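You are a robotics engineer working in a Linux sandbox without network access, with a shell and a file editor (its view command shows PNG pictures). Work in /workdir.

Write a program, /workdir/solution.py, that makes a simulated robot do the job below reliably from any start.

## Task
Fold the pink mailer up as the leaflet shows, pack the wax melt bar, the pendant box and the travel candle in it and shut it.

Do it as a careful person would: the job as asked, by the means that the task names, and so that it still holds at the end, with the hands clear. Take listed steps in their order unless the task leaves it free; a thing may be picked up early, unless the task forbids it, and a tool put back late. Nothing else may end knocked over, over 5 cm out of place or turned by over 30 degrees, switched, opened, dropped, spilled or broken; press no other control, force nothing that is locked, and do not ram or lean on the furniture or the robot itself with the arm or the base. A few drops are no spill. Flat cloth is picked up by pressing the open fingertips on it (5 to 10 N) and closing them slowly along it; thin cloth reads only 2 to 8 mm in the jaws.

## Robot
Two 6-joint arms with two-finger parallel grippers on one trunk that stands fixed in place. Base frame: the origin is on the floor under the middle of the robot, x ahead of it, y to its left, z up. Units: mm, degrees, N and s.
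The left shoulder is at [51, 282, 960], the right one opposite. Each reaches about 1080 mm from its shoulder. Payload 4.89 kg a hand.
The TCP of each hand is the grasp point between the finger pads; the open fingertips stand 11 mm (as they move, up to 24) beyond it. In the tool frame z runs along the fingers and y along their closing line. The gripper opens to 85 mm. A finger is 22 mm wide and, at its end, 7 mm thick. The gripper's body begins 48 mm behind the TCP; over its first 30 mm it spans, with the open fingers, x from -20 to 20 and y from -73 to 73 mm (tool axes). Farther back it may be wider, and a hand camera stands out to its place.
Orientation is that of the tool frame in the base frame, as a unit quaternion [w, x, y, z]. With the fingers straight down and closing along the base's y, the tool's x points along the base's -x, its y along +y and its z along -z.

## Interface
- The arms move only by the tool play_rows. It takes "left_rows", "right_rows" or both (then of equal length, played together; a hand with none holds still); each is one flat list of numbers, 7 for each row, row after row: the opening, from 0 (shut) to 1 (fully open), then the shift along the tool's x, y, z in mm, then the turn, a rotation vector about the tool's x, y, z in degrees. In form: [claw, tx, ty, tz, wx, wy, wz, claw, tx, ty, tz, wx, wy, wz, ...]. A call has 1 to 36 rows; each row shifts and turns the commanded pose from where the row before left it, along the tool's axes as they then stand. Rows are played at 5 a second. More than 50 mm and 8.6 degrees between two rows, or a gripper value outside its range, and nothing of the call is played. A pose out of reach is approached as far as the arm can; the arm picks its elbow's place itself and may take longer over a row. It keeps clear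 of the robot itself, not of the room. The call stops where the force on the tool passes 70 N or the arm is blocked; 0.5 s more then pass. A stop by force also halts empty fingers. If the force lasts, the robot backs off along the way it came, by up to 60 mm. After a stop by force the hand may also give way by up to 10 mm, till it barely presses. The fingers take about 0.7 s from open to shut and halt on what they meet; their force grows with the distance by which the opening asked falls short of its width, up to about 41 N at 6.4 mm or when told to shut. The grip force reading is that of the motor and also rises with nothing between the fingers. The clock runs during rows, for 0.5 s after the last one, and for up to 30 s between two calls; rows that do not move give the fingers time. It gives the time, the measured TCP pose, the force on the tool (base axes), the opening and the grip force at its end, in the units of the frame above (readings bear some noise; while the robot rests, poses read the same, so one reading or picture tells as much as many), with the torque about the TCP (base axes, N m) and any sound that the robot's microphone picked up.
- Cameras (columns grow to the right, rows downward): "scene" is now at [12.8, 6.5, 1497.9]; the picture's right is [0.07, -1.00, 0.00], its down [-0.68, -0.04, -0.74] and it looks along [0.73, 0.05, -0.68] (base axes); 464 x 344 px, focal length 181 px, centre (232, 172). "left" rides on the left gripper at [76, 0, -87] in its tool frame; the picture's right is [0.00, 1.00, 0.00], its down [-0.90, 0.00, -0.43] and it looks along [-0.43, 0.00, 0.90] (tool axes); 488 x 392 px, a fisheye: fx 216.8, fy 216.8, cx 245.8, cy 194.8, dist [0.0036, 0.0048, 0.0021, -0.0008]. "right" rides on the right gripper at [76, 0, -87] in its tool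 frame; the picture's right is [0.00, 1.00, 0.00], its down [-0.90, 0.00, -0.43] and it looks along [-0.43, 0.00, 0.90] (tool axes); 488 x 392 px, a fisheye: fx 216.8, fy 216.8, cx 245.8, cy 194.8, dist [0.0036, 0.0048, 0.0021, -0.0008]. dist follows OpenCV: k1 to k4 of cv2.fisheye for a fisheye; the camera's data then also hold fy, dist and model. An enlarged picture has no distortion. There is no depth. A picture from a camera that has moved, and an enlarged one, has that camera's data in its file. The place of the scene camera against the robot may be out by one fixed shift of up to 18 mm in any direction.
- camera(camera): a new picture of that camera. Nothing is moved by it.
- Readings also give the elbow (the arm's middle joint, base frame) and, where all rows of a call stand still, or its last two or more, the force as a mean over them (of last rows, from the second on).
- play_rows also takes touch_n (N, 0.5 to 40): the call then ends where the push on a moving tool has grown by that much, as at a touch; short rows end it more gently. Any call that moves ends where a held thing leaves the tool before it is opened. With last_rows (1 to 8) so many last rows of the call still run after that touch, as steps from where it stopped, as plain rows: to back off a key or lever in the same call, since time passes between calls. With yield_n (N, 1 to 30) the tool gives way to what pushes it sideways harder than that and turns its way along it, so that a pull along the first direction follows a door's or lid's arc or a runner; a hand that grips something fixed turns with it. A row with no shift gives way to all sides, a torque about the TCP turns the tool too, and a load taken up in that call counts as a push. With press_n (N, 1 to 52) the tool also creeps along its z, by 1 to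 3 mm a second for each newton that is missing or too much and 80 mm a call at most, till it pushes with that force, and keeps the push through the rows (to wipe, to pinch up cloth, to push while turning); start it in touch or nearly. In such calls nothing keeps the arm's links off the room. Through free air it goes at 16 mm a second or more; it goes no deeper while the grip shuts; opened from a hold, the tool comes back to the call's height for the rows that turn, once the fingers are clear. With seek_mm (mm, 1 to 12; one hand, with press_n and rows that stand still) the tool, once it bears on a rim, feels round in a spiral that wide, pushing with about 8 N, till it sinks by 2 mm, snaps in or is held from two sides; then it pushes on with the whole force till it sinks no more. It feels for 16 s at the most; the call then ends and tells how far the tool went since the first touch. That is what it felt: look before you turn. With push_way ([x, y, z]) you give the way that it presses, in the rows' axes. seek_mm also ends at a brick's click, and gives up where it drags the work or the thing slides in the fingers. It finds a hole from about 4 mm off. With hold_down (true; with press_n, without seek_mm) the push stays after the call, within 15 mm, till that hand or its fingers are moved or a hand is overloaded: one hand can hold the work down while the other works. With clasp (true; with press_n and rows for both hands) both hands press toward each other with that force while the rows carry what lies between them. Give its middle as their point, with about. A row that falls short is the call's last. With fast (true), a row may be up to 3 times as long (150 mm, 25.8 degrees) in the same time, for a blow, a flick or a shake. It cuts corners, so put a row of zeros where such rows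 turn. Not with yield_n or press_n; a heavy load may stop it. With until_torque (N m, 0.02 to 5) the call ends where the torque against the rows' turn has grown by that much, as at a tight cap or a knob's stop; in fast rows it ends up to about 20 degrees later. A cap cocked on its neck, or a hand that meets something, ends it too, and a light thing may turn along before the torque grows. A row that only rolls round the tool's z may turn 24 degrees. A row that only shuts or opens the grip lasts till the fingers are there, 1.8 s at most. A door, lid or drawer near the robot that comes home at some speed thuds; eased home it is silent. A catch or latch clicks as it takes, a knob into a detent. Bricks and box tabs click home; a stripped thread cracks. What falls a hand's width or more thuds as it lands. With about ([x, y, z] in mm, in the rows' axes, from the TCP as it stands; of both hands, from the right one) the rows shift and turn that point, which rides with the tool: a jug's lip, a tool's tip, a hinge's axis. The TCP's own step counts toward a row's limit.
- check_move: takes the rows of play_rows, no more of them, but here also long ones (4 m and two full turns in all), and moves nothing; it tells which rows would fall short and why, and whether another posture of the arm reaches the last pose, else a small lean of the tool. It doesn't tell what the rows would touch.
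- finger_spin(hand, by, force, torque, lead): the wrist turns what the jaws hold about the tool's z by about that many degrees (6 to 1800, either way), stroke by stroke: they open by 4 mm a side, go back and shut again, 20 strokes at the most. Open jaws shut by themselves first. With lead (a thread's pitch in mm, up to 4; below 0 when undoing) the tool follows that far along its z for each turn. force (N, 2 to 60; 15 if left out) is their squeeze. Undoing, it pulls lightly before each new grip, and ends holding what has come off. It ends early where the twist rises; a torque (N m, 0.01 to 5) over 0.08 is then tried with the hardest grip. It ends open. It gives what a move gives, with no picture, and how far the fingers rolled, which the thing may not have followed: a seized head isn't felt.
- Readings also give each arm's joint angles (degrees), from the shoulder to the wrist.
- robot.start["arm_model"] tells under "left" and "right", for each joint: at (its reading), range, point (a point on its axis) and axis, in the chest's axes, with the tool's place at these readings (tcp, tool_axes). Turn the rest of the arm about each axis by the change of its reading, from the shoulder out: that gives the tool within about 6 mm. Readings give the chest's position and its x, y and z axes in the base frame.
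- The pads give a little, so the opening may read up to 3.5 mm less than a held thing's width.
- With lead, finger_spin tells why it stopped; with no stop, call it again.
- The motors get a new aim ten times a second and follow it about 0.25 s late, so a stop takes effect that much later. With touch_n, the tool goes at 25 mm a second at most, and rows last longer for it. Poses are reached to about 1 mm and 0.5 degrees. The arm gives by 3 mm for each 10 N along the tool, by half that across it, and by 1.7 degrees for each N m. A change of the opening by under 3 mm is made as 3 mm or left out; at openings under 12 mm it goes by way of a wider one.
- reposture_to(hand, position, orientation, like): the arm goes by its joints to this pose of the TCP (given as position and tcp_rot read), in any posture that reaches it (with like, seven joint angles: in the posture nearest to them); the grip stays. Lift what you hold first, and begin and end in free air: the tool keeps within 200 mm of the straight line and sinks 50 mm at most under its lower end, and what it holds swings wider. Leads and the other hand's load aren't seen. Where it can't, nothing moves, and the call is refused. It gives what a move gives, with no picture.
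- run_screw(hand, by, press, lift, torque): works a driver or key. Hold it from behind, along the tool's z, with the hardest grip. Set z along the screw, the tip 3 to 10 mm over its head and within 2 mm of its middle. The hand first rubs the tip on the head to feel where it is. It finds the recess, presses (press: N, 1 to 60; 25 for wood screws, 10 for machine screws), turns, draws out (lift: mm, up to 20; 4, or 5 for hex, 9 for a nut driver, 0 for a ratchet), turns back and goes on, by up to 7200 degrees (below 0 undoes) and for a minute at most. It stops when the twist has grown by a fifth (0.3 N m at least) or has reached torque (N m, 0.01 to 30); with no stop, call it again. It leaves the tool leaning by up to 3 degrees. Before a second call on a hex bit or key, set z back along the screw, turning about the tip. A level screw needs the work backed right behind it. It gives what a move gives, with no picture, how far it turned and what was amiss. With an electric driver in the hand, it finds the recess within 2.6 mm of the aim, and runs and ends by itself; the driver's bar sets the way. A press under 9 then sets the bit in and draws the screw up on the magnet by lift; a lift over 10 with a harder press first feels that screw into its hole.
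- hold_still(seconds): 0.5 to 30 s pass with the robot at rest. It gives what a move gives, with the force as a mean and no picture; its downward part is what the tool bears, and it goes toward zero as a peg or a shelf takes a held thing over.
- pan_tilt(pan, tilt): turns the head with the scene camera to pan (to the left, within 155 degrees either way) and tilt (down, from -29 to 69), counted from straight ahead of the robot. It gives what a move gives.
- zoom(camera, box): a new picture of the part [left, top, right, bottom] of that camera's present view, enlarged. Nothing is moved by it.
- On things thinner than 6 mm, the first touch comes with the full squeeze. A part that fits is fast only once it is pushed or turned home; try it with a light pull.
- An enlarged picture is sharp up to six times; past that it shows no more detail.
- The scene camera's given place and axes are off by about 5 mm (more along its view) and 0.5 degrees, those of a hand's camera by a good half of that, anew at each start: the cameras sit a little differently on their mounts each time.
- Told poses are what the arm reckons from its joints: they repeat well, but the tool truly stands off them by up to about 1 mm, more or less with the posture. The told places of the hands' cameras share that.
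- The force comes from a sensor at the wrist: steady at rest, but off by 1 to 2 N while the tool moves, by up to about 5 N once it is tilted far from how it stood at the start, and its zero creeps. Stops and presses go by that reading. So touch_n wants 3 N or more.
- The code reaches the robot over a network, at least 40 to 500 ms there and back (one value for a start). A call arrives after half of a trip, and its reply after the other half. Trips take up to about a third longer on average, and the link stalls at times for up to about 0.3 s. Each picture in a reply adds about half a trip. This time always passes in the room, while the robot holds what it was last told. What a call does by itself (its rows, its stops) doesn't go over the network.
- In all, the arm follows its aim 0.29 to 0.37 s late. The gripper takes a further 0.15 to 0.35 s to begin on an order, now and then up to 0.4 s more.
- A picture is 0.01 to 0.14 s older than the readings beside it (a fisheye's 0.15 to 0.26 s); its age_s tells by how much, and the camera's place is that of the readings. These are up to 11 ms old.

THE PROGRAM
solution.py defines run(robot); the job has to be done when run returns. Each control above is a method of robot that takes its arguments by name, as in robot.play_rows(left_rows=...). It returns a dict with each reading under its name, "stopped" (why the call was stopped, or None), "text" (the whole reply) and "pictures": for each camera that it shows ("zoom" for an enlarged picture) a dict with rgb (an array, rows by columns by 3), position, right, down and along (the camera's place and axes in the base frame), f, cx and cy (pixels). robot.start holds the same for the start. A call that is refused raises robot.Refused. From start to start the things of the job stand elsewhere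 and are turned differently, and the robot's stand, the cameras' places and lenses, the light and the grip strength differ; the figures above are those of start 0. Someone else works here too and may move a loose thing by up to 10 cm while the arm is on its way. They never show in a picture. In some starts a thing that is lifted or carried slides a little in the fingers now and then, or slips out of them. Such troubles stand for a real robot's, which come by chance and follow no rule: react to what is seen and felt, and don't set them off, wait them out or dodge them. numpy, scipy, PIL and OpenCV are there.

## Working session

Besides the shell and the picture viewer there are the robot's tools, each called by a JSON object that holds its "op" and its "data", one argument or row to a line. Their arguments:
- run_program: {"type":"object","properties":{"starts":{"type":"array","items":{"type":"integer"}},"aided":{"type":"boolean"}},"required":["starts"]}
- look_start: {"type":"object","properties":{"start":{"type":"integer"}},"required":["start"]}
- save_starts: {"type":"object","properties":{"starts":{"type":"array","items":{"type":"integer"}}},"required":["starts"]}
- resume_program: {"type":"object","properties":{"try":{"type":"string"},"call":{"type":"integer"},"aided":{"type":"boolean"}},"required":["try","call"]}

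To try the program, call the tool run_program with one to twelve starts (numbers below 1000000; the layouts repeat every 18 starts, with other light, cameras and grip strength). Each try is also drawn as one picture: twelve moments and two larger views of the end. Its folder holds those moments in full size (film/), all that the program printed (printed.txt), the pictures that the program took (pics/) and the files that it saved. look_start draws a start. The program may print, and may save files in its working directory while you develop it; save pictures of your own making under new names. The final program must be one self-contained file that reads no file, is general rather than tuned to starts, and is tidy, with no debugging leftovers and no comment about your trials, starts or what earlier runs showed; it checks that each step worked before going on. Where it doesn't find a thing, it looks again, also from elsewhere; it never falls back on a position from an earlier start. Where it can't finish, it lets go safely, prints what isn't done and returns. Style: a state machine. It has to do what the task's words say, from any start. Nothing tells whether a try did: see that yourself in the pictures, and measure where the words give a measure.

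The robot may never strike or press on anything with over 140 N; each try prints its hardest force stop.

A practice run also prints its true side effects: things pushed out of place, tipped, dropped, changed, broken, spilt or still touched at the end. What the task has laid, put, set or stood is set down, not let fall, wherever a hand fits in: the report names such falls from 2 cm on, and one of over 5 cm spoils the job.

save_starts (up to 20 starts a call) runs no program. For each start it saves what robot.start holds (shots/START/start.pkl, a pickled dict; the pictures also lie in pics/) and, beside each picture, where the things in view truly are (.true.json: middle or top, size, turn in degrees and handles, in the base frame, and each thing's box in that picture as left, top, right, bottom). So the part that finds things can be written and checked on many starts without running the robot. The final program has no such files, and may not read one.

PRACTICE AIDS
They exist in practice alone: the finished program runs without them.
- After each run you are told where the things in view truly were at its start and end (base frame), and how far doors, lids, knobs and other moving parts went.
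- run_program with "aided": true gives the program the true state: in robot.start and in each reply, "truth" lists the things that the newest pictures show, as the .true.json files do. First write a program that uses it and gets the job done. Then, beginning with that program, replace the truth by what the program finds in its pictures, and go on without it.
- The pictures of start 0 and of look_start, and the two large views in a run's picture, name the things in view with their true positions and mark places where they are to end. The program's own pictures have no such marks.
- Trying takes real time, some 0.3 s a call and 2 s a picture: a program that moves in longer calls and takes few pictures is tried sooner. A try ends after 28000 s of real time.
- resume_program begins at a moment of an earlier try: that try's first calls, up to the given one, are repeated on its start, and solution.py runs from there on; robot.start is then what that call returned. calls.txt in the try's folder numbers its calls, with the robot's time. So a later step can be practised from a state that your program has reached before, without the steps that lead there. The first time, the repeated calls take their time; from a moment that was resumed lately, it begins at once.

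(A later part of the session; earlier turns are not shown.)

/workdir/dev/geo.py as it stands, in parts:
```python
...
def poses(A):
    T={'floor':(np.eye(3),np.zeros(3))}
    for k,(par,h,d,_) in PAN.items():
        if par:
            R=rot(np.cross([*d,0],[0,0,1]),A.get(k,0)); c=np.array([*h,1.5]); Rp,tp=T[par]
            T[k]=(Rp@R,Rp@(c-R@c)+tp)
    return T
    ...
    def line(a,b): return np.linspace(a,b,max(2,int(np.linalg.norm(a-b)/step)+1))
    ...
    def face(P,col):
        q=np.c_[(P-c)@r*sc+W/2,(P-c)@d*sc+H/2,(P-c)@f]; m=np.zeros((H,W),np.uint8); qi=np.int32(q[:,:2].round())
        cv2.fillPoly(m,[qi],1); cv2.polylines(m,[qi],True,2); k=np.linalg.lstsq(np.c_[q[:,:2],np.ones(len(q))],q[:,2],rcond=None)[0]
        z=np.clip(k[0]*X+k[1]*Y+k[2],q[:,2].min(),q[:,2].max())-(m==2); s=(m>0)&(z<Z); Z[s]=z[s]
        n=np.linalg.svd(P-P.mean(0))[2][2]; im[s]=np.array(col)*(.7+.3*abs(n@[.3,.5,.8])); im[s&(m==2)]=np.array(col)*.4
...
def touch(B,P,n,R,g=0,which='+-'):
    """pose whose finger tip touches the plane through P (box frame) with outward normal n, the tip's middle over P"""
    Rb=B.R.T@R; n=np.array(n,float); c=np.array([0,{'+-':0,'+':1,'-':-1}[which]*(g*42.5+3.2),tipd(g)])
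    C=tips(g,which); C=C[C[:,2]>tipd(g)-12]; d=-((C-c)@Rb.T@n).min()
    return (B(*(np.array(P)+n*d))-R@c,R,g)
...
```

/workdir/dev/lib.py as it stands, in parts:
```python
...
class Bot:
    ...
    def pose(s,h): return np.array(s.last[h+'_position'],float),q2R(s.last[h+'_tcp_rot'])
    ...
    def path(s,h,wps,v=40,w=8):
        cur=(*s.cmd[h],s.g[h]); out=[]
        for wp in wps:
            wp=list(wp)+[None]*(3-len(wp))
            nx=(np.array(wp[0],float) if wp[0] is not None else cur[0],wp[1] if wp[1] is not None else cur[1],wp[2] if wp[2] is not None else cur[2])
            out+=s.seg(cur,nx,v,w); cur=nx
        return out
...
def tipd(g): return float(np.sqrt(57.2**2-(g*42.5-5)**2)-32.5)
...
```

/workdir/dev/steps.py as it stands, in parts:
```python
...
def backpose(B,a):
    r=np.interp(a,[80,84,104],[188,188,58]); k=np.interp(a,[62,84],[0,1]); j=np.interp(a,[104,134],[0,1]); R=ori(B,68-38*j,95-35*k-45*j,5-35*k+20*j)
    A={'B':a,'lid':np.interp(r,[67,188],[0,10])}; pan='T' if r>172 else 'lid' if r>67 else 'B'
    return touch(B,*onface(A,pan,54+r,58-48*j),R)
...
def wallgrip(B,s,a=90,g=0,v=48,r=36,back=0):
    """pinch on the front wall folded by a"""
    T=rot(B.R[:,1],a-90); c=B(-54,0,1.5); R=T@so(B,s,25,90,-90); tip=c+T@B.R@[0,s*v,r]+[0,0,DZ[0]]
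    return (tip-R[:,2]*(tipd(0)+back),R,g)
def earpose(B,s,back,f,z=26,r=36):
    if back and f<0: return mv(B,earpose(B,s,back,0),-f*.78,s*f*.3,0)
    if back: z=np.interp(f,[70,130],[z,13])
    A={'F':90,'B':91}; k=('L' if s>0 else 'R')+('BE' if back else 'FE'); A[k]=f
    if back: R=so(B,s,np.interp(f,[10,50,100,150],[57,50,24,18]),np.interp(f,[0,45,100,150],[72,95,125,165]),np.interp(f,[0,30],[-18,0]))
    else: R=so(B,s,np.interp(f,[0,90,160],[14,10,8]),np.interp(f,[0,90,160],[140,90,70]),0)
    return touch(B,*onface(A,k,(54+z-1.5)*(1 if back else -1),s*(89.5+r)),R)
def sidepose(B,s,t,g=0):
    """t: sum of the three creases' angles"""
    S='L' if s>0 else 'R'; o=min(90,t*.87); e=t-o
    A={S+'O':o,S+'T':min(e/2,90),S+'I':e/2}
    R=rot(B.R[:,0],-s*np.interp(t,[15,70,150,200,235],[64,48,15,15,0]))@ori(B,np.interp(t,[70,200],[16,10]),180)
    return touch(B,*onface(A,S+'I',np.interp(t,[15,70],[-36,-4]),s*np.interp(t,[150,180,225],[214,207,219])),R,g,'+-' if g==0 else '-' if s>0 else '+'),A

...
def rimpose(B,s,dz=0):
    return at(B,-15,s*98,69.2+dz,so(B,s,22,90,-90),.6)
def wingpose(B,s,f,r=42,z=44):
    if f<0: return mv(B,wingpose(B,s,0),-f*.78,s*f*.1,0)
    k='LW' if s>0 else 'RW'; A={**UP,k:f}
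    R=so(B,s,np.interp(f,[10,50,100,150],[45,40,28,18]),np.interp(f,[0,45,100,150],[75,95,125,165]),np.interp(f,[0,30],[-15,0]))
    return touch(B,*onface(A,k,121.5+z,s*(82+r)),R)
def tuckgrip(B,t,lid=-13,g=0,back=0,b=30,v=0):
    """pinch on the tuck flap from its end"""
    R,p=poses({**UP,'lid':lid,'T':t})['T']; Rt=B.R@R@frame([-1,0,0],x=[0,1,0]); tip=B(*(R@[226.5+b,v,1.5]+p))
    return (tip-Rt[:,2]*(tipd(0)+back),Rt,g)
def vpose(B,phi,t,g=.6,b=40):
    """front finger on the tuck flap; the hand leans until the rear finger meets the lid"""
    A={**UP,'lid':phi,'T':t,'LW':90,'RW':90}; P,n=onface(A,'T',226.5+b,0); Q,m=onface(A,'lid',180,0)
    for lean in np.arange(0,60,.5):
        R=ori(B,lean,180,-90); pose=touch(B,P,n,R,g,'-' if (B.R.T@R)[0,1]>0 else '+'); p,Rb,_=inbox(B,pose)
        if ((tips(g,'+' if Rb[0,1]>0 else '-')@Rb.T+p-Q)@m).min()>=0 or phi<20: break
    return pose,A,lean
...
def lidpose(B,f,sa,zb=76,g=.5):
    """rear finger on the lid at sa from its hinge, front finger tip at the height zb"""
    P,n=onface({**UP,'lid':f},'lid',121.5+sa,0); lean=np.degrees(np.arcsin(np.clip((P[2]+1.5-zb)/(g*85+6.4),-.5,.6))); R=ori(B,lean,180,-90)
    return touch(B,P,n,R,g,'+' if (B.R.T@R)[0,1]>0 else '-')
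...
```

View /workdir/view/a.png

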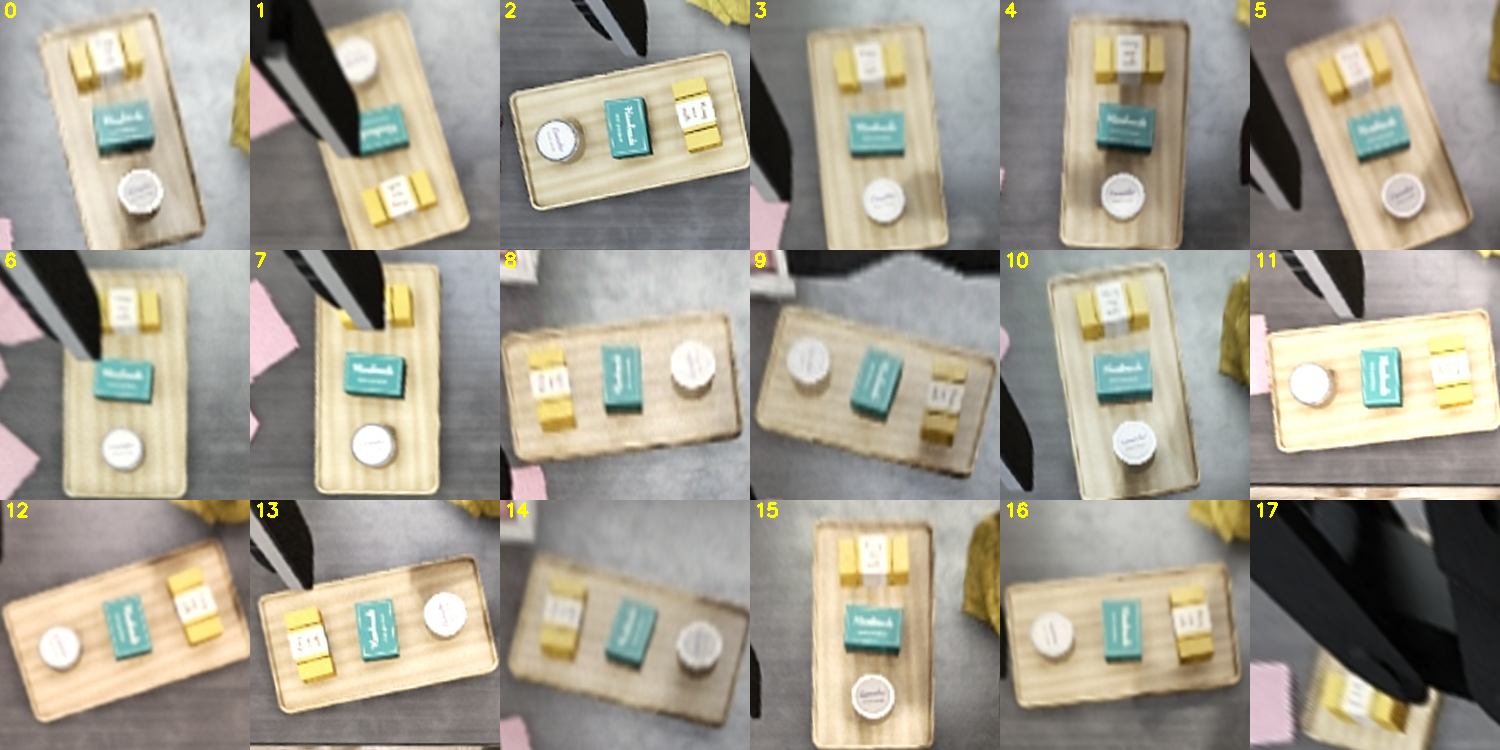

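```bash
mkdir -p /workdir/src; cd /workdir; cat > src/a_geometry.py <<'E'
"""Fold a roll-end mailer, pack a wax melt bar, a pendant box and a travel candle in it, shut it.

The blank is drawn to the table's edge, where the fingers get under its walls. One hand holds it
while the other folds. Card springs back, so each crease is bent past its angle and held a while.

Lengths are in mm, angles in degrees, forces in N. The mailer's frame lies on the table under the
middle of its floor: u runs from the front wall to the back wall, v to the left, z up.
"""
import re
from collections import Counter, namedtuple

import cv2
import numpy as np
from scipy.spatial.transform import Rotation

LEFT, RIGHT = 1, -1
NAMES = {LEFT: "left", RIGHT: "right"}
X, Y, Z = np.eye(3)


# ---------------------------------------------------------------------------------------------
# Frames and poses
# ---------------------------------------------------------------------------------------------

def turn(axis, degrees):
    return Rotation.from_rotvec(np.asarray(axis, float) * np.radians(degrees)).as_matrix()


def turn_between(first, second):
    """The rotation vector, in the first axes, that leads to the second."""
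    return np.degrees(Rotation.from_matrix(first.T @ second).as_rotvec())


def wrap(degrees, period=360):
    return (degrees + period / 2) % period - period / 2


def steps(first, last, step):
    return np.linspace(first, last, int(np.ceil(abs(last - first) / step)) + 1)


class Pose(namedtuple("Pose", "point axes opening")):
    """A hand's TCP, its axes as columns and its opening from 0 to 1."""

    def shifted(self, u=0.0, v=0.0, z=0.0):
        return self._replace(point=self.point + [u, v, z])

    def backed(self, distance):
        return self._replace(point=self.point - distance * self.axes[:, 2])

    def opened(self, opening):
        return self._replace(opening=opening)


class Frame:
    """A level frame: its origin in the base frame and its turn about the vertical."""

    def __init__(self, origin, yaw):
        self.origin = np.array(origin, float)
        self.yaw = float(yaw)
        self.axes = turn(Z, yaw)

    def to_base(self, points):
        return np.asarray(points, float) @ self.axes.T + self.origin

    def to_local(self, points):
        return (np.asarray(points, float) - self.origin) @ self.axes

    def pose_to_base(self, pose):
        return Pose(self.to_base(pose.point), self.axes @ pose.axes, pose.opening)

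    def pose_to_local(self, pose):
        return Pose(self.to_local(pose.point), self.axes.T @ pose.axes, pose.opening)

    def shifted(self, u=0.0, v=0.0, z=0.0):
        return Frame(self.to_base([u, v, z]), self.yaw)

    def near(self, other, distance, degrees):
        return (np.linalg.norm(self.origin[:2] - other.origin[:2]) < distance
                and abs(wrap(self.yaw - other.yaw)) < degrees)


BASE = Frame([0, 0, 0], 0)


# ---------------------------------------------------------------------------------------------
# The mailer: panels on hinges, given as they lie in the flat blank
# ---------------------------------------------------------------------------------------------

CARD = 3.0
HALF_DEPTH = 54.0
LID_HINGE = 121.5
TUCK_HINGE = 226.5
EAR_HINGE = 89.5
WING_HINGE = 82.0
RIM = 70.0

Panel = namedtuple("Panel", "parent hinge outward outline")


def arc(u, v, radius, first, last, count=5):
    return [(u + radius * np.cos(a), v + radius * np.sin(a))
            for a in np.radians(np.linspace(first, last, count))]


def rectangle(u0, u1, v0, v1):
    return [(u0, v0), (u1, v0), (u1, v1), (u0, v1)]


def mailer_panels():
    front = [(-54, -91), (-54, 91), (-122, 91), *arc(-122, 0, 10, 90, -90), (-122, -91)]
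    tuck = [(TUCK_HINGE, -77.5), *arc(266, -57.5, 20, -90, 0), *arc(266, 57.5, 20, 0, 90),
            (TUCK_HINGE, 77.5)]
    ear = [(56.5, EAR_HINGE), (119, EAR_HINGE), (118, 115), (104, 140), (56.5, 140)]
    wing = [(122, WING_HINGE), (217, WING_HINGE), (196, 141), (166, 141), (148, 128), (132, 106)]
    inner = [(-52, 168.3), (52, 168.3), (48.5, 234), (-48.5, 234)]
    panels = {
        "floor": Panel(None, None, None, rectangle(-54, 54, -93.5, 93.5)),
        "front": Panel("floor", -HALF_DEPTH * X, -X, front),
        "back": Panel("floor", HALF_DEPTH * X, X, rectangle(54, LID_HINGE, -91, 91)),
        "lid": Panel("back", LID_HINGE * X, X, rectangle(LID_HINGE, TUCK_HINGE, -82.5, 82.5)),
        "tuck": Panel("lid", TUCK_HINGE * X, X, tuck),
    }
    for side in (LEFT, RIGHT):
        for name, parent, hinge, outline in (
                ("front ear", "front", EAR_HINGE, [(-u, v) for u, v in ear]),
                ("back ear", "back", EAR_HINGE, ear),
                ("wing", "lid", WING_HINGE, wing),
                ("outer", "floor", 93.5, rectangle(-55.5, 55.5, 93.5, 161)),
                ("top", ("outer", side), 161, rectangle(-52, 52, 161, 168.3)),
                ("inner", ("top", side), 168.3, inner)):
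            panels[name, side] = Panel(parent, hinge * side * Y, side * Y,
                                       [(u, v * side) for u, v in outline])
    return panels


PANELS = mailer_panels()


def panel_place(folds, name):
    """The rotation and shift that take a panel from the flat blank to its folded place."""
    panel = PANELS[name]
    if panel.parent is None:
        return np.eye(3), np.zeros(3)
    axes, shift = panel_place(folds, panel.parent)
    own = turn(np.cross(panel.outward, Z), folds.get(name, 0))
    pivot = panel.hinge + CARD / 2 * Z
    return axes @ own, axes @ (pivot - own @ pivot) + shift


def outer_face(folds, name, u, v):
    """A point on the side of a panel that lay on the table, and the normal there."""
    axes, shift = panel_place(folds, name)
    return axes @ [u, v, 0] + shift, -axes[:, 2]


def loop(outline, height, step=4.0):
    """An outline as a close row of points at a height."""
    corners = np.array(outline, float)
    points = np.vstack([np.linspace(a, b, int(np.linalg.norm(b - a) / step) + 1, endpoint=False)
                        for a, b in zip(corners, np.roll(corners, -1, 0)) if (a != b).any()])
    return np.column_stack([points, np.full(len(points), height)])


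def mailer_faces(folds, eye):
    """The rim of each panel's face that is turned to the eye."""
    faces = {}
    for name, panel in PANELS.items():
        axes, shift = panel_place(folds, name)
        inside_seen = (eye - shift) @ axes[:, 2] > CARD / 2
        faces[name] = loop(panel.outline, CARD * inside_seen) @ axes.T + shift
    return faces


E
cat > src/b_vision.py <<'E'
# ---------------------------------------------------------------------------------------------
# Seeing
# ---------------------------------------------------------------------------------------------

# tint: a map of the picture that is high on the thing and falls by about 1 at its outline.
# faces: gives the thing's faces, as an eye at some place in its frame sees them.
Looks = namedtuple("Looks", "tint faces")


def pinkness(rgb):
    return ((rgb[..., 0] + rgb[..., 2]) / 2 - rgb[..., 1]) / 25


def yellowness(rgb):
    return 5 * (rgb[..., :2].min(-1) - rgb[..., 2]) / (rgb.max(-1) + 25)


def tealness(rgb):
    return 5 * (rgb[..., 1:].min(-1) - rgb[..., 0]) / (rgb.max(-1) + 25)


def whiteness(rgb):
    return 5 * np.log(rgb.min(-1) + 25)


def mailer_looks(folds):
    return Looks(pinkness, lambda eye: list(mailer_faces(folds, eye).values()))


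def pick(image, pixels):
    """The image's values at these places; NaN off the picture."""
    flat = (pixels - 0.5).astype(np.float32)
    return cv2.remap(image, flat[..., 0], flat[..., 1], cv2.INTER_LINEAR, borderValue=(np.nan,) * 4)


class View:
    """A hand camera's picture. Its mount is the camera's error of place and turn, in its axes."""

    def __init__(self, picture, mount):
        self.lens = picture
        self.mount = mount
        self.eye = np.array(picture["position"], float)
        self.axes = np.array([picture["right"], picture["down"], picture["along"]], float)
        self.rgb = cv2.GaussianBlur(np.asarray(picture["rgb"], np.float32), (0, 0), 0.7)

    def project(self, points):
        rays = (points - self.eye) @ self.axes.T
        rays = rays + self.mount[:3] + np.cross(np.radians(self.mount[3:]), rays)
        across = np.hypot(rays[..., 0], rays[..., 1]) + 1e-9
        angle = np.arctan2(across, rays[..., 2])
        bent = angle * np.polyval([*self.lens["dist"][::-1], 1], angle ** 2)
        return (rays[..., :2] * (bent / across)[..., None] * [self.lens["f"], self.lens["fy"]]
                + [self.lens["cx"], self.lens["cy"]])

    def from_above(self, image, frame, us, vs):
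        """The image laid onto a grid in the frame's level plane."""
        grid = np.stack(np.broadcast_arrays(us[:, None], vs[None, :], 0.0), -1)
        return pick(image, self.project(frame.to_base(grid)))


def common_outline(loops, shape, gaps):
    """Which pieces of these plane loops have free room of each of the gaps outside them.

    Gives that choice and the pieces' outward normals; a piece runs from a point to the next."""
    fine = 4
    cover = np.zeros((shape[0] * fine, shape[1] * fine), np.uint8)
    middles, normals = [], []
    for points in loops:
        cv2.fillPoly(cover, [np.int32(points * fine)], 1)
        along = np.roll(points, -1, 0) - points
        sense = np.sign(np.sum(points[:, 0] * along[:, 1] - points[:, 1] * along[:, 0]))
        length = np.linalg.norm(along, axis=1, keepdims=True) + 1e-9
        middles.append(points + along / 2)
        normals.append(sense * along[:, ::-1] * [1, -1] / length)
    middles, normals = np.vstack(middles), np.vstack(normals)
    free = np.ones(len(middles), bool)
    for gap in gaps:
        column, row = np.int32((middles + gap * normals) * fine).T
        free &= (column >= 0) & (row >= 0) & (column < cover.shape[1]) & (row < cover.shape[0])
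        free[free] = cover[row[free], column[free]] == 0
    return free, normals[free]


def piece_middles(faces):
    return np.vstack([(face + np.roll(face, -1, 0)) / 2 for face in faces])


def search(view, looks, top, region, cell, yaws):
    """The best match of a thing's plan outline in a region: its frame and a score up to 1.

    region: a frame at the height of the thing's foot and how far to look along its two axes."""
    frame, half_u, half_v = region
    faces = looks.faces(1e4 * Z)
    size = max(np.abs(face[:, :2]).max() for face in faces) + 4 * cell
    free, normals = common_outline([face[:, :2] + size for face in faces],
                                   (int(2 * size),) * 2, (1, 2 * cell))
    every = max(1, len(normals) // 48)
    points, normals = piece_middles(faces)[free][::every, :2], normals[::every]
    margin = int(1.5 * size / cell)
    us, vs = (cell * np.arange(-n, n + 1) for n in
              (int(half_u / cell) + margin, int(half_v / cell) + margin))
    plan = view.from_above(looks.tint(view.rgb), frame.shifted(z=top), us, vs)

    def at(offset):
        row, column = margin + np.rint(offset / cell).astype(int)
        return plan[row:row + len(us) - 2 * margin, column:column + len(vs) - 2 * margin]

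    best = (-1.0, None)
    for yaw in yaws:
        spin = turn(Z, yaw)[:2, :2].T
        score = sum(np.fmin(np.fmax(at(point - 2 * cell * normal) - at(point + 2 * cell * normal), 0), 1)
                    for point, normal in zip(points @ spin, normals @ spin)) / len(points)
        score = cv2.blur(score, (3, 3))
        row, column = np.unravel_index(score.argmax(), score.shape)
        if score[row, column] > best[0]:
            origin = frame.to_base([us[row + margin], vs[column + margin], 0])
            best = (float(score[row, column]), Frame(origin, frame.yaw + yaw))
    return best[1], best[0]


def trace(view, frame, looks, reach):
    """Outline points of a thing, the edges found within reach of them, and the normals there."""
    faces = looks.faces(frame.to_local(view.eye))
    free, normals = common_outline([view.project(frame.to_base(face)) for face in faces],
                                   view.rgb.shape, (0.7, 3))
    points = piece_middles(faces)[free]
    if not len(points):
        return points, normals, normals, 0
    pixels = view.project(frame.to_base(points))
    offsets = np.arange(-reach - 1.5, reach + 1.6, 0.25)
    profile = pick(looks.tint(view.rgb), pixels[:, None] + offsets[:, None] * normals[:, None])
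    fall = np.nan_to_num(profile[:, :-12] - profile[:, 12:])
    peak = fall.argmax(1)
    found = (fall.max(1) > 0.35) & (peak > 0) & (peak < fall.shape[1] - 1)
    edges = pixels + offsets[6 + peak, None] * normals
    return points[found], edges[found], normals[found], len(points)


def align(views, frame, looks, height_play=0.0, mounts=(), reaches=(8, 5, 3, 2, 2)):
    """Fit a thing's frame to its outline in the views; gives it and the share of outline seen.

    The given mounts, which belong to these views, are fitted along with it and changed in place."""
    # Unknowns: the frame's shift and turn, how far the outline looks grown, and the mounts.
    play = np.array([50, 50, height_play, 20, 0.5] + [3, 3, 3, 0.3, 0.3, 0.3] * len(mounts))
    amounts = np.zeros(len(play))

    def apply(values):
        for mount, own in zip(mounts, (values * play)[5:].reshape(-1, 6)):
            mount[:] = own
        return Frame(frame.origin + values[:3] * play[:3], frame.yaw + values[3] * play[3])

    def misses(values):
        moved = apply(values)
        return values[4] * play[4] + np.concatenate([
            np.sum((view.project(moved.to_base(points)) - edges) * normals, 1)
            for view, (points, edges, normals, _) in zip(views, traces)])

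    for reach in reaches:
        traces = [trace(view, apply(amounts), looks, reach) for view in views]
        for _ in range(3):
            miss = misses(amounts)
            slope = np.column_stack([(misses(amounts + nudge) - miss) / 1e-3
                                     for nudge in 1e-3 * np.eye(len(play))])
            weighted = slope.T / (1 + (3 * miss / reach) ** 2)
            amounts -= np.linalg.solve(weighted @ slope + np.eye(len(play)), weighted @ miss + amounts)
    share = np.sum(np.abs(misses(amounts)) < 1.5) / max(1, sum(count for *_, count in traces))
    return apply(amounts), share


def find_table_edge(view, blank):
    """A frame on the table's front edge, found as the straight step of colour before the blank."""
    us, vs = np.arange(-330.0, 0), np.arange(-380.0, 381, 4)
    best = (0.0, None)
    for yaw in steps(-15, 15, 0.25):
        frame = Frame(blank.origin, yaw)
        plan = view.from_above(view.rgb, frame, us, vs)
        step = np.linalg.norm(np.log((plan[6:] + 10) / (plan[:-6] + 10)), axis=2)
        strength = np.quantile(np.nan_to_num(step), 0.4, axis=1)
        if strength.max() > best[0]:
            best = (strength.max(), frame.shifted(u=us[3 + strength.argmax()]))
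    return best[1], best[0]


E
cat > dev/tv.py <<'E'
import sys,json,time,pickle
exec(open('/workdir/src/a_geometry.py').read()+open('/workdir/src/b_vision.py').read())
np.set_printoptions(precision=1,suppress=True,linewidth=200)
def load(f):
    c=json.load(open(f+'.json')); c['rgb']=cv2.imread(f+'.png')[:,:,::-1]; return c
def truth(k):
    T={}
    for n in('scene','left','right'):
        for t in json.load(open(f'/workdir/shots/{k}/pics/000_{n}.true.json'))['things']: T[t['name']]=t
    return T
if __name__=='__main__':
  for k in range(18):
    T=truth(k)['pink mailer']; v=View(load(f'/workdir/shots/{k}/pics/000_left'),np.zeros(6)); L=mailer_looks({}); t0=time.time()
    R=[(*search(v,L,3,(Frame([750,100,z],0),250,400),6,steps(-180,175,5)),z) for z in (660,700,740,780,820)]
    f,s,z=max(R,key=lambda r:r[1]); t1=time.time()
    g,sh=align([v],f,L,height_play=30,reaches=(12,8,5,3,2,2)); t2=time.time()
    e,es=find_table_edge(v,g)
    print(k,[round(r[1],2) for r in R],f.origin-T['centre'],round(f.yaw-T['yaw']-90,1),'|',g.origin-T['centre']+[0,0,1],round(g.yaw-T['yaw']-90,1),round(sh,2),'edge',e.origin,e.yaw,round(es,2),round(t1-t0,1),round(t2-t1,1),round(time.time()-t2,1))
E
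python3 dev/tv.py
```

```text
0 [0.3, 0.37, 0.61, 0.36, 0.25] [ 8.  4. -1.] 3.0 | [2.1 5.  1.9] 0.6 0.87 edge [601.1 160.2 741.9] 0.25 1.26 0.5 0.0 0.8
1 [0.26, 0.33, 0.58, 0.35, 0.25] [-4.  2. -1.] -1.0 | [-3.9 -0.6  5. ] 0.9 0.85 edge [593.1  89.8 745. ] 0.5 1.57 0.6 0.0 0.8
2 [0.27, 0.35, 0.6, 0.4, 0.25] [ 0.  3. -1.] -2.0 | [-3.  -0.1  9.3] -0.1 0.88 edge [597.  174.3 749.3] 0.25 1.5 0.5 0.0 0.8
3 [0.28, 0.4, 0.62, 0.39, 0.25] [ 0. -3. -1.] 3.0 | [ 1.5 -1.7 -1.4] 0.3 0.84 edge [600.5 251.9 738.6] -0.25 1.62 0.5 0.0 0.8
4 [0.26, 0.34, 0.59, 0.31, 0.22] [-7. -6. -1.] 1.0 | [-4.8 -3.6  0.2] -0.4 0.83 edge [594.2 222.4 740.2] 0.0 1.5 0.6 0.0 0.8
5 [0.25, 0.31, 0.55, 0.25, 0.2] [-2.  6. -1.] -2.0 | [ 4.3  2.4 -6.3] -0.6 0.86 edge [604.3 234.4 733.7] 0.0 1.29 0.6 0.0 0.8
6 [0.28, 0.35, 0.6, 0.34, 0.25] [ 3.  4. -1.] -2.0 | [0.9 0.7 0.2] -0.2 0.88 edge [600.9 185.9 740.2] 0.25 1.55 0.6 0.1 0.9
7 [0.29, 0.37, 0.65, 0.34, 0.25] [-3. -4. -1.] -2.0 | [-2.2 -2.  -0.3] 0.2 0.85 edge [598.8 144.6 739.7] -0.25 1.37 0.5 0.0 0.8
8 [0.27, 0.37, 0.67, 0.38, 0.26] [-4.  6. -1.] -2.0 | [-2.6  3.7  1. ] -0.2 0.88 edge [598.4 247.7 741. ] 0.0 1.25 0.5 0.0 0.8
9 [0.25, 0.3, 0.67, 0.32, 0.22] [ 2. -3. -1.] 0.0 | [-2.9  1.6  4.5] -0.4 0.88 edge [601.1 177.9 744.5] -0.5 0.77 0.5 0.1 1.0
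10 [0.24, 0.34, 0.59, 0.34, 0.25] [ 6.  6. -1.] -2.0 | [2.  2.  1.6] -0.1 0.92 edge [607.  229.4 741.6] -0.5 0.73 0.5 0.0 0.9
11 [0.27, 0.29, 0.63, 0.27, 0.21] [-3. -1. -1.] 0.0 | [-4.2  0.   2.2] 0.3 0.86 edge [591.8  58.4 742.2] 0.25 1.73 0.5 0.0 0.9
12 [0.25, 0.35, 0.63, 0.4, 0.27] [ 2. -3. -1.] 1.0 | [-1.8  1.2  6.6] -0.4 0.87 edge [596.2 237.  746.6] -0.25 1.86 0.5 0.0 0.9
13 [0.27, 0.35, 0.7, 0.37, 0.24] [ 6. -2. -1.] 1.0 | [0.3 2.4 6.7] 0.3 0.93 edge [600.3 308.4 746.7] 0.0 1.41 0.5 0.0 1.0
14 [0.25, 0.31, 0.6, 0.35, 0.23] [ 0.  3. -1.] -2.0 | [-2.6  1.6  8.9] -0.4 0.9 edge [597.4 165.8 748.9] -0.5 1.32 0.5 0.0 0.9
15 [0.26, 0.37, 0.71, 0.33, 0.22] [-5.  5. -1.] -2.0 | [-3.2  4.1 -1.6] -0.5 0.9 edge [598.8 171.9 738.4] -0.25 1.27 0.5 0.0 0.9
16 [0.26, 0.3, 0.63, 0.31, 0.25] [ 0. -3. -1.] 1.0 | [-2.1 -0.5  4.8] -0.3 0.85 edge [596.9 233.8 744.8] 0.25 1.54 0.6 0.0 0.8
17 [0.24, 0.31, 0.62, 0.45, 0.24] [ 5.  2. -1.] 2.0 | [1.3 2.9 9.6] 0.4 0.9 edge [603.3 250.3 749.6] 0.25 1.02 0.5 0.0 0.8
```

```bash
cd /workdir; cat > src/c_items.py <<'E'
Item = namedtuple("Item", "name length width height looks end")


def solid_looks(tint, outlines, heights):
    faces = [loop(outline, height, 2.0) for outline in outlines for height in heights]
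    return Looks(tint, lambda eye: faces)


# The bar is known by its yellow ends to both sides of the label. Each thing's `end` is the side
# of the mailer that it is pushed to; the candle stays in the middle.
BAR = Item("wax melt bar", 84, 43, 16, solid_looks(
    yellowness, [rectangle(15, 42, -21.5, 21.5), rectangle(-42, -15, -21.5, 21.5)], (0, 16)), RIGHT)
PENDANT = Item("pendant box", 68, 46, 16, solid_looks(
    tealness, [rectangle(-34, 34, -23, 23)], (0, 16)), LEFT)
CANDLE = Item("travel candle", 51, 51, 17, solid_looks(
    whiteness, [arc(0, 0, 25.5, 0, 350, 36)], (17,)), 0)
ITEMS = (BAR, PENDANT, CANDLE)


E
cat > dev/ti.py <<'E'
from tv import *
exec(open('/workdir/src/c_items.py').read())
for k in range(18):
    v=View(load(f'/workdir/shots/{k}/pics/000_right'),np.zeros(6)); out=[]
    for it in ITEMS:
        T=truth(k)[it.name]; t0=time.time()
        f,s=search(v,it.looks,it.height,(Frame([850,-150,744],0),260,400),2.5,[0] if it is CANDLE else steps(-90,84,6))
        g,sh=align([v],f,it.looks,reaches=(4,3,2,2))
        out.append(f"{s:.2f} {sh:.2f} {(g.origin-T['centre'])[:2]} {wrap(g.yaw-T['yaw'],180) if it is not CANDLE else 0:.0f}")
    print(k,' | '.join(out))
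E
python3 dev/ti.py
```

```text
0 0.56 0.54 [-19.7  -2. ] -9 | 0.86 0.91 [7.9 2.4] 1 | 0.92 1.00 [2.2 1.5] 0
1 0.71 0.85 [-3.2 -2.3] 1 | 0.83 0.63 [ 0.3 -2.5] 0 | 1.00 0.82 [-2.9 -2.2] 0
2 0.77 0.79 [-1.1 -1.8] -0 | 0.99 0.88 [-0.3  0.2] -1 | 0.87 0.68 [ 0.4 -3.1] 0
3 0.60 0.95 [-8.6 -1.2] -1 | 0.96 0.92 [-3.2 -1.1] -1 | 1.00 1.00 [-5.9 -2.2] 0
4 0.63 0.87 [ 2.1 -1.5] 1 | 0.95 0.96 [ 4.1 -1.8] -1 | 1.00 1.00 [ 0.7 -0.8] 0
5 0.61 0.80 [-5.8 -3.4] 2 | 0.95 0.77 [-1.9 -2.1] 3 | 0.95 1.00 [-3.9 -2.4] 0
6 0.59 0.63 [-3.4  3. ] -0 | 0.98 0.83 [-0.7  4.8] -0 | 0.92 0.80 [165.4   6.6] 0
7 0.45 0.33 [-7.1  1.3] 15 | 0.99 0.86 [4.1 4.7] 0 | 0.90 1.00 [0.9 0.9] 0
8 0.56 0.78 [0.5 6.1] -1 | 0.96 0.96 [6.  4.4] -2 | 0.84 1.00 [2.2 4.1] 0
9 0.45 0.65 [-2.7 -1.6] -0 | 0.94 0.81 [ 1.3 -1.6] -1 | 0.90 1.00 [-4.2 -1.8] 0
10 0.66 0.58 [-18.3  -1.5] -6 | 0.88 0.96 [8.4 3.7] 0 | 0.94 1.00 [2.4 2.1] 0
11 0.70 0.77 [-2.  -6.2] -1 | 0.97 0.80 [ 1.2 -4.8] -2 | 0.77 0.98 [-2.  -7.1] 0
12 0.64 0.71 [ 0.3 -2.4] 0 | 0.98 0.97 [ 1.8 -1.5] -0 | 0.95 1.00 [-0.2 -2.4] 0
13 0.75 0.70 [-3.4 -2.7] -1 | 0.97 0.82 [ 0.2 -0.8] -0 | 0.99 1.00 [-4.5 -0.6] 0
14 0.46 0.59 [-4.  -7.7] -1 | 0.92 0.80 [ 1.3 -7.2] -2 | 0.91 1.00 [-3.3 -6. ] 0
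15 0.62 0.93 [-0.5  2.3] -1 | 0.95 0.95 [3.1 2. ] -1 | 0.99 1.00 [-0.4  2. ] 0
16 0.58 0.69 [-3.   5.5] 1 | 0.98 0.89 [2.5 4.1] 2 | 0.94 1.00 [-2.2  3.3] 0
17 0.54 0.58 [-3.5  7.4] -7 | 0.38 0.44 [-76.6  18.2] 74 | 0.91 0.87 [43.  69.7] 0
```

```bash
cd /workdir; python3 - <<'E'
import sys; sys.path.insert(0,'dev')
from steps import *
B=Box(0,0,0)
T=lambda f:np.interp(f,[-13,0,15,25,35,45],[66,85,98,106,111,113])
for f in (-13,-6,0,8,15,20,25,30,35,40,45,50,55,59,63):
    p,A,l=vpose(B,f,T(f),.5); print(f,T(f),l,B.inv(p[0]+p[1][:,2]*tipd(.5)))
for f in (63,66,72,78,84,90,96):
    p=lidpose(B,f,np.interp(f,[63,72,84,90],[66,64,74,84]),np.interp(f,[63,70,90],[78,76,73])); print(f,np.degrees(np.arcsin(p[1][0,2])),B.inv(p[0]+p[1][:,2]*tipd(.5)))
E
cat runs/036*/printed.txt; grep -h "stopped" runs/0{24,34,35}*/printed.txt | sort | uniq -c | head
```

```text
-13 66.0 0.0 [ 79.1   0.  198.3]
-6 76.23076923076923 0.0 [ 59.3   0.  190.3]
0 85.0 0.0 [ 45.    0.  180.6]
8 91.93333333333334 0.0 [ 29.9   0.  169.8]
15 98.0 0.0 [ 18.9   0.  159.4]
20 102.0 0.0 [ 12.2   0.  151.5]
25 106.0 0.0 [  6.5   0.  143.2]
30 108.5 1.0 [  1.2   0.  135.7]
35 111.0 5.0 [ -3.2   0.  129.1]
40 112.0 9.5 [ -7.6   0.  123.1]
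45 113.0 14.0 [-11.5   0.  116.8]
50 113.0 19.0 [-15.4   0.  110.7]
55 113.0 24.0 [-18.7   0.  104.3]
59 113.0 28.0 [-21.    0.   98.9]
63 113.0 32.0 [-22.9   0.   93.5]
63 31.800147405235695 [-20.1  -0.   91.8]
66 28.46187511888129 [-22.1  -0.   89.6]
72 21.67111513815325 [-25.3  -0.   85.2]
78 16.40053493119633 [-33.3  -0.   81.8]
84 9.823600842860097 [-40.7  -0.   77.5]
90 2.2144939586101247 [-52.   -0.   72.7]
96 -8.116861265461178 [-51.8  -0.   68.7]
72 [-1.9  1.9  4.5] lid=68.9 T=105.5 LW=92.7 RW=93.7 B=90.3
80 [3.  0.9 2.3] lid=74.8 T=101.9 LW=92.7 RW=93.7 B=91.1
86 [1.2 0.9 2.3] lid=82.2 T=96.8 LW=92.7 RW=93.7 B=91.1
90 [0.7 1.3 2.9] lid=87.1 T=92.5 LW=92.7 RW=93.7 B=91.1
93 [0.8 0.1 2.6] lid=89.2 T=90.5 LW=92.7 RW=93.7 B=91.1
96 [-0.2 -0.4  4.7] lid=91.5 T=88.1 LW=92.7 RW=93.7 B=91.1
99 [2.6 0.  8.7] lid=91.4 T=88.2 LW=92.7 RW=93.7 B=91.1
off lid=91.4 T=88.2 LW=92.7 RW=93.7 B=91.1
off lid=91.4 T=88.2 LW=92.7 RW=93.7 B=91.1
s2 RFE=90 F=89 B=91 RO=90 LT=89 RT=89 RI=90 lid=91 LW=93 RW=94 T=88 @[692.0, 200.0, 741.0] -91.0 t0
      1   stopped: stopped in row 1 (right hand): the held thing left the tool; the commanded pose is now the measured one
      1   stopped: stopped in row 3 (left hand): the held thing left the tool; the commanded pose is now the measured one
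      1   stopped: stopped in row 3 (right hand): the held thing left the tool; the commanded pose is now the measured one
```

```bash
cd /workdir; cat > src/d_arm.py <<'E'
# ---------------------------------------------------------------------------------------------
# The hands
# ---------------------------------------------------------------------------------------------

JAWS = 85.0
PAD = 6.4
DOWN = np.diag([-1.0, 1.0, -1.0])


class Blocked(Exception):
    """A move was stopped by force."""


def tip_reach(opening):
    """How far the fingertips stand beyond the TCP; they swing on links."""
    return np.sqrt(57.2 ** 2 - (opening * JAWS / 2 - 5) ** 2) - 32.5


def tool_axes(lean=0.0, toward=180.0, roll=0.0, side=LEFT):
    """Fingers down and camera to the front, then rolled about the vertical, then with the hand's
    body leant toward an azimuth (0 is +u, 90 is +v). For the right side the mirror image."""
    return turn(turn(Z, side * toward) @ Y, lean) @ turn(Z, side * roll) @ DOWN


def tips_at(u, v, z, axes=DOWN, opening=0.0):
    """The pose with the middle between the fingertips at this place."""
    return Pose(np.array([u, v, z], float), axes, opening).backed(tip_reach(opening))


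def touching(point, normal, axes, opening=0.0, finger=0):
    """The pose in which a fingertip touches a plane over this point of it.

    finger: 1 or -1 for the finger on that side of the tool's y, 0 for the two together."""
    half, reach = opening * JAWS / 2, tip_reach(opening)
    end = ((11, 0, 0), (11, PAD, 0), (7, PAD, 7), (7, 13, 9))
    corners = np.array([[sign * x, which * (half + y), reach - back] for x, y, back in end
                        for sign in (1, -1) for which in ((finger,) if finger else (1, -1))])
    middle = np.array([0, finger * (half + PAD / 2), reach])
    stand_off = -((corners - middle) @ axes.T @ normal).min()
    return Pose(point + stand_off * np.asarray(normal) - axes @ middle, axes, opening)


def rows_along(start, poses):
    rows = []
    for pose in poses:
        rows += [pose.opening, *start.axes.T @ (pose.point - start.point),
                 *turn_between(start.axes, pose.axes)]
        start = pose
    return [float(number) for number in rows]


class Arm:
    """One arm. It keeps the commanded pose (aim), from which the rows of the next call start."""

    def __init__(self, robot, side):
        self.robot = robot
        self.name = NAMES[side]
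        self.mount = np.zeros(6)
        self.reply = robot.start
        self.aim = self.measured()
        self.carrying = False
        self.clicks = 0

    def reading(self, name):
        return np.array(self.reply[f"{self.name}_{name}"], float)

    def measured(self):
        axes = Rotation.from_quat(np.roll(self.reading("tcp_rot"), -1)).as_matrix()
        return Pose(self.reading("position"), axes, min(1.0, float(self.reading("finger_gap")) / JAWS))

    def here(self, frame):
        return frame.pose_to_local(self.aim)

    def tips(self, frame):
        """Where the fingertips are measured to be."""
        pose = self.measured()
        return frame.to_local(pose.backed(-tip_reach(pose.opening)).point)

    def move(self, frame, *poses, pace=40.0, turn_pace=8.0, **options):
        """Go through the poses, by at most the pace a row. True if a touch ended the move.

        If what the hand carries leaves it, the move ends there and `carrying` turns False."""
        path = [self.aim]
        for pose in map(frame.pose_to_base, poses):
            start = path[-1]
            shift, spin = pose.point - start.point, turn_between(start.axes, pose.axes)
            count = max(np.linalg.norm(shift) / pace, np.linalg.norm(spin) / turn_pace, 1)
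            path += [Pose(start.point + part * shift, start.axes @ turn(spin, part), pose.opening)
                     for part in np.linspace(0, 1, int(np.ceil(count - 1e-6)) + 1)[1:]]
        path = path[1:]
        while path:
            stop = self.play(path[:36], options)
            if stop is None:
                path = path[36:]
            elif "left the tool" in stop:
                if self.carrying:
                    self.carrying = False
                    return False
                row = re.search(r"row (\d+)", stop)
                path = path[max(1, int(row.group(1)) - 1 if row else 1):]
            elif "as was asked" in stop:
                return True
            else:
                raise Blocked(f"the {self.name} hand was {stop}")
        return False

    def play(self, poses, options):
        rows = {f"{self.name}_rows": rows_along(self.aim, poses)}
        self.reply = self.robot.play_rows(**rows, **options)
        self.clicks += sum(line.count("click") for line in self.reply["text"].splitlines()
                           if line.startswith("heard"))
        # The robot's commanded pose is the measured one, but for what the arm gives under load.
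        asked, now = poses[-1], self.measured()
        force = now.axes.T @ self.reading("contact_force")
        give = now.axes @ (force * [0.15, 0.15, 0.3]) * (np.linalg.norm(force) > 2.5)
        shift, spin = now.point - give - asked.point, turn_between(asked.axes, now.axes)
        astray = np.linalg.norm(shift) > 1.3 or np.linalg.norm(spin) > 1.2
        trust = 1.0 if astray or self.reply["stopped"] or "press_n" in options else 0.35
        self.aim = Pose(asked.point + trust * shift, asked.axes @ turn(spin, trust), asked.opening)
        return self.reply["stopped"]

    def reaches(self, frame, *poses):
        rows = rows_along(self.aim, [frame.pose_to_base(pose) for pose in poses])
        return "short" not in self.robot.check_move(**{f"{self.name}_rows": rows})["text"]

    def stay(self, rows=1, **options):
        self.move(BASE, *[self.aim] * rows, **options)

    def grip(self, opening):
        self.move(BASE, self.aim.opened(opening))

    def lower(self, depth, force, pace=1.5):
        """Go down by the depth at most, till the push has grown by the force. True on a touch."""
        return self.move(BASE, self.aim.shifted(z=-depth), pace=pace, touch_n=force)

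    def hold_down(self, force):
        self.stay(5, press_n=force, hold_down=True, push_way=[float(x) for x in -self.aim.axes[2]])

    def wait(self, seconds):
        self.reply = self.robot.hold_still(seconds=seconds)

    def look(self, frame=BASE, *poses):
        """Go through the poses, come to rest and take a picture."""
        if poses:
            self.move(frame, *poses, poses[-1], poses[-1])
        return View(self.robot.camera(camera=self.name)["pictures"][self.name], self.mount)


# ---------------------------------------------------------------------------------------------
# Hand poses for the folds, in the mailer's frame
# ---------------------------------------------------------------------------------------------

SETTING_TIME = 7.0
LID_AT_REST = -13.0


def both(name, angle):
    return {(name, side): angle for side in (LEFT, RIGHT)}


ERECTED = {"front": 90, "back": 88, "lid": LID_AT_REST, **both("front ear", 90), **both("back ear", 90),
           **both("outer", 90), **both("top", 90), **both("inner", 90)}


def overhead(side, roll=90.0):
    """Clear above the mailer's side; rolled by 90 degrees, the camera is over the mailer."""
    return tips_at(10, side * 106, 230, tool_axes(roll=roll, side=side))


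def parked(side):
    return tips_at(-10, side * 200, 200, tool_axes(20, 90, 0, side))


def flat_hold(u, z):
    """The right hand, leaning far to the front, with both open fingertips on the flat blank."""
    return touching(np.array([u, 0, z], float), Z, tool_axes(56), 0.6)


def back_stroke(angle):
    """The left finger lifts the back wall by the tuck flap, then slides down to push the wall."""
    radius = np.interp(angle, [84, 104], [188, 58])
    early, late = np.interp(angle, [62, 84], [0, 1]), np.interp(angle, [104, 134], [0, 1])
    axes = tool_axes(68 - 38 * late, 95 - 35 * early - 45 * late, 5 - 35 * early + 20 * late)
    folds = {"back": angle, "lid": np.interp(radius, [67, 188], [0, 10])}
    u = HALF_DEPTH + radius
    name = "tuck" if u > TUCK_HINGE else "lid" if u > LID_HINGE else "back"
    return touching(*outer_face(folds, name, u, 58 - 48 * late), axes)


def front_pinch(side, angle=90.0):
    """A pinch on the front wall from its free edge, the hand leaning out to its side."""
    fold = turn(Y, angle - 90)
    place = np.array([-HALF_DEPTH, 0, CARD / 2]) + fold @ [0, side * 48, 36]
    return tips_at(*place, fold @ tool_axes(25, 90, -90, side))


def front_ear_stroke(side, angle):
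    axes = tool_axes(np.interp(angle, [0, 90, 160], [14, 10, 8]),
                     np.interp(angle, [0, 90, 160], [140, 90, 70]), 0, side)
    name = "front ear", side
    return touching(*outer_face({"front": 90, name: angle}, name, -78.5, side * (EAR_HINGE + 36)), axes)


def back_ear_stroke(side, angle, height=26.0):
    """The finger comes in under the wing. It ends low, so that it does not tip the wall back."""
    if angle < 0:
        return back_ear_stroke(side, 0, height).shifted(-0.78 * angle, 0.3 * side * angle)
    axes = tool_axes(np.interp(angle, [10, 50, 100, 150], [57, 50, 24, 18]),
                     np.interp(angle, [0, 45, 100, 150], [72, 95, 125, 165]),
                     np.interp(angle, [0, 30], [-18, 0]), side)
    name, u = ("back ear", side), 52.5 + np.interp(angle, [70, 130], [height, 13])
    return touching(*outer_face({"back": 91, name: angle}, name, u, side * (EAR_HINGE + 36)), axes)


def side_stroke(side, total, opening=0.0):
    """A finger on the inner wall raises the side and rolls it over; total sums its three creases."""
    outer = min(90.0, 0.87 * total)
    rest = (total - outer) / 2
    folds = {("outer", side): outer, ("top", side): min(rest, 90), ("inner", side): rest}
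    axes = (turn(X, -side * np.interp(total, [15, 70, 150, 200, 235], [64, 48, 15, 15, 0]))
            @ tool_axes(np.interp(total, [70, 200], [16, 10])))
    u, v = np.interp(total, [15, 70], [-36, -4]), np.interp(total, [150, 180, 225], [214, 207, 219])
    return touching(*outer_face(folds, ("inner", side), u, side * v), axes, opening, -side if opening else 0)


def side_squeeze(side, gap):
    """The jaws astride the double wall, the outer finger keeping to the outer wall."""
    return tips_at(-4, side * min(89.9, 96 - gap / 2), np.interp(gap, [24, 51], [15, 30]),
                   tool_axes(10), gap / JAWS)


def rim_hold(side):
    """Both open fingertips on a side wall's top."""
    return tips_at(-15, side * 98, RIM - 0.8, tool_axes(22, 90, -90, side), 0.6)


def wing_stroke(side, angle):
    if angle < 0:
        return wing_stroke(side, 0).shifted(-0.78 * angle, 0.1 * side * angle)
    axes = tool_axes(np.interp(angle, [10, 50, 100, 150], [45, 40, 28, 18]),
                     np.interp(angle, [0, 45, 100, 150], [75, 95, 125, 165]),
                     np.interp(angle, [0, 30], [-15, 0]), side)
    name = "wing", side
    return touching(*outer_face({**ERECTED, name: angle}, name, LID_HINGE + 44, side * (WING_HINGE + 42)), axes)


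def tuck_pinch(angle):
    """A pinch on the tuck flap from its end; the lid is pushed back as the flap folds."""
    folds = {**ERECTED, "lid": np.interp(angle, [0, 115], [LID_AT_REST, -25]), "tuck": angle}
    axes, shift = panel_place(folds, "tuck")
    place = axes @ [TUCK_HINGE + 30, 20, CARD / 2] + shift
    return tips_at(*place, axes @ np.column_stack([Y, -Z, -X]))


def lid_stroke(angle):
    """The front finger of the open hand curls the tuck flap in behind the front wall and so draws
    the lid along; from there on the rear finger presses the lid down."""
    opening = 0.5
    if angle <= 63:
        folds = {**ERECTED, "lid": angle,
                 "tuck": np.interp(angle, [-13, 0, 15, 25, 35, 45], [66, 85, 98, 106, 111, 113])}
        axes = tool_axes(np.interp(angle, [29, 63], [0, 32]), 180, -90)
        return touching(*outer_face(folds, "tuck", TUCK_HINGE + 40, 0), axes, opening, -1)
    along = np.interp(angle, [63, 72, 84, 90], [66, 64, 74, 84])
    point, normal = outer_face({**ERECTED, "lid": angle}, "lid", LID_HINGE + along, 0)
    fall = point[2] + CARD / 2 - np.interp(angle, [63, 70, 90], [78, 76, 73])
    axes = tool_axes(np.degrees(np.arcsin(fall / (opening * JAWS + PAD))), 180, -90)
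    return touching(point, normal, axes, opening, 1)


E
cat > dev/cmp.py <<'E'
import steps as S, geo
from tv import *
exec(open('/workdir/src/c_items.py').read()+open('/workdir/src/d_arm.py').read())
B=S.Box(0,0,0)
def c(n,a,b): print(n,np.abs(a.point-(b[0]-[0,0,740])).max().round(2),np.abs(a.axes-b[1]).max().round(3),end=' | ')
for a in (11,70,95,120,170): c('back',back_stroke(a),S.backpose(B,a))
for s in (1,-1):
    for a in (0,45,90): c('pinch',front_pinch(s,a),S.wallgrip(B,s,a))
    for a in (-20,30,156): c('fe',front_ear_stroke(s,a),S.earpose(B,s,0,a)); c('be',back_ear_stroke(s,a),S.earpose(B,s,1,a)); c('w',wing_stroke(s,a),S.wingpose(B,s,a))
    for t,g in((0,0),(100,0),(140,.3),(220,.6)): c('side',side_stroke(s,t,g),S.sidepose(B,s,t,g)[0])
    c('rim',rim_hold(s),S.rimpose(B,s))
for t in (0,60,118): c('tuck',tuck_pinch(t),S.tuckgrip(B,t,np.interp(t,[0,115],[-13,-25]),v=20))
T=lambda f:np.interp(f,[-13,0,15,25,35,45],[66,85,98,106,111,113])
for f in (-13,30,50,63): c('lid',lid_stroke(f),S.vpose(B,f,T(f),.5)[0])
for f in (64,80,96): c('lid',lid_stroke(f),S.lidpose(B,f,np.interp(f,[63,72,84,90],[66,64,74,84]),np.interp(f,[63,70,90],[78,76,73])))
E
python3 dev/cmp.py
```

```text
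back 0.0 0.0 | back 0.0 0.0 | back 0.0 0.0 | back 0.0 0.0 | back 0.0 0.0 | pinch 0.0 0.0 | pinch 0.0 0.0 | pinch 0.0 0.0 | fe 0.0 0.0 | be 0.0 0.0 | w 0.0 0.0 | fe 0.0 0.0 | be 0.0 0.0 | w 0.0 0.0 | fe 0.0 0.0 | be 0.0 0.0 | w 0.0 0.0 | side 0.0 0.0 | side 0.0 0.0 | side 0.0 0.0 | side 0.0 0.0 | rim 0.0 0.0 | pinch 0.0 0.0 | pinch 0.0 0.0 | pinch 0.0 0.0 | fe 0.0 0.0 | be 0.0 0.0 | w 0.0 0.0 | fe 0.0 0.0 | be 0.0 0.0 | w 0.0 0.0 | fe 0.0 0.0 | be 0.0 0.0 | w 0.0 0.0 | side 0.0 0.0 | side 0.0 0.0 | side 0.0 0.0 | side 0.0 0.0 | rim 0.0 0.0 | tuck 0.0 0.0 | tuck 0.0 0.0 | tuck 0.0 0.0 | lid 0.0 0.0 | lid 0.02 0.001 | lid 0.36 0.013 | lid 0.0 0.0 | lid 0.0 0.0 | lid 0.0 0.0 | lid 0.0 0.0 | 
```

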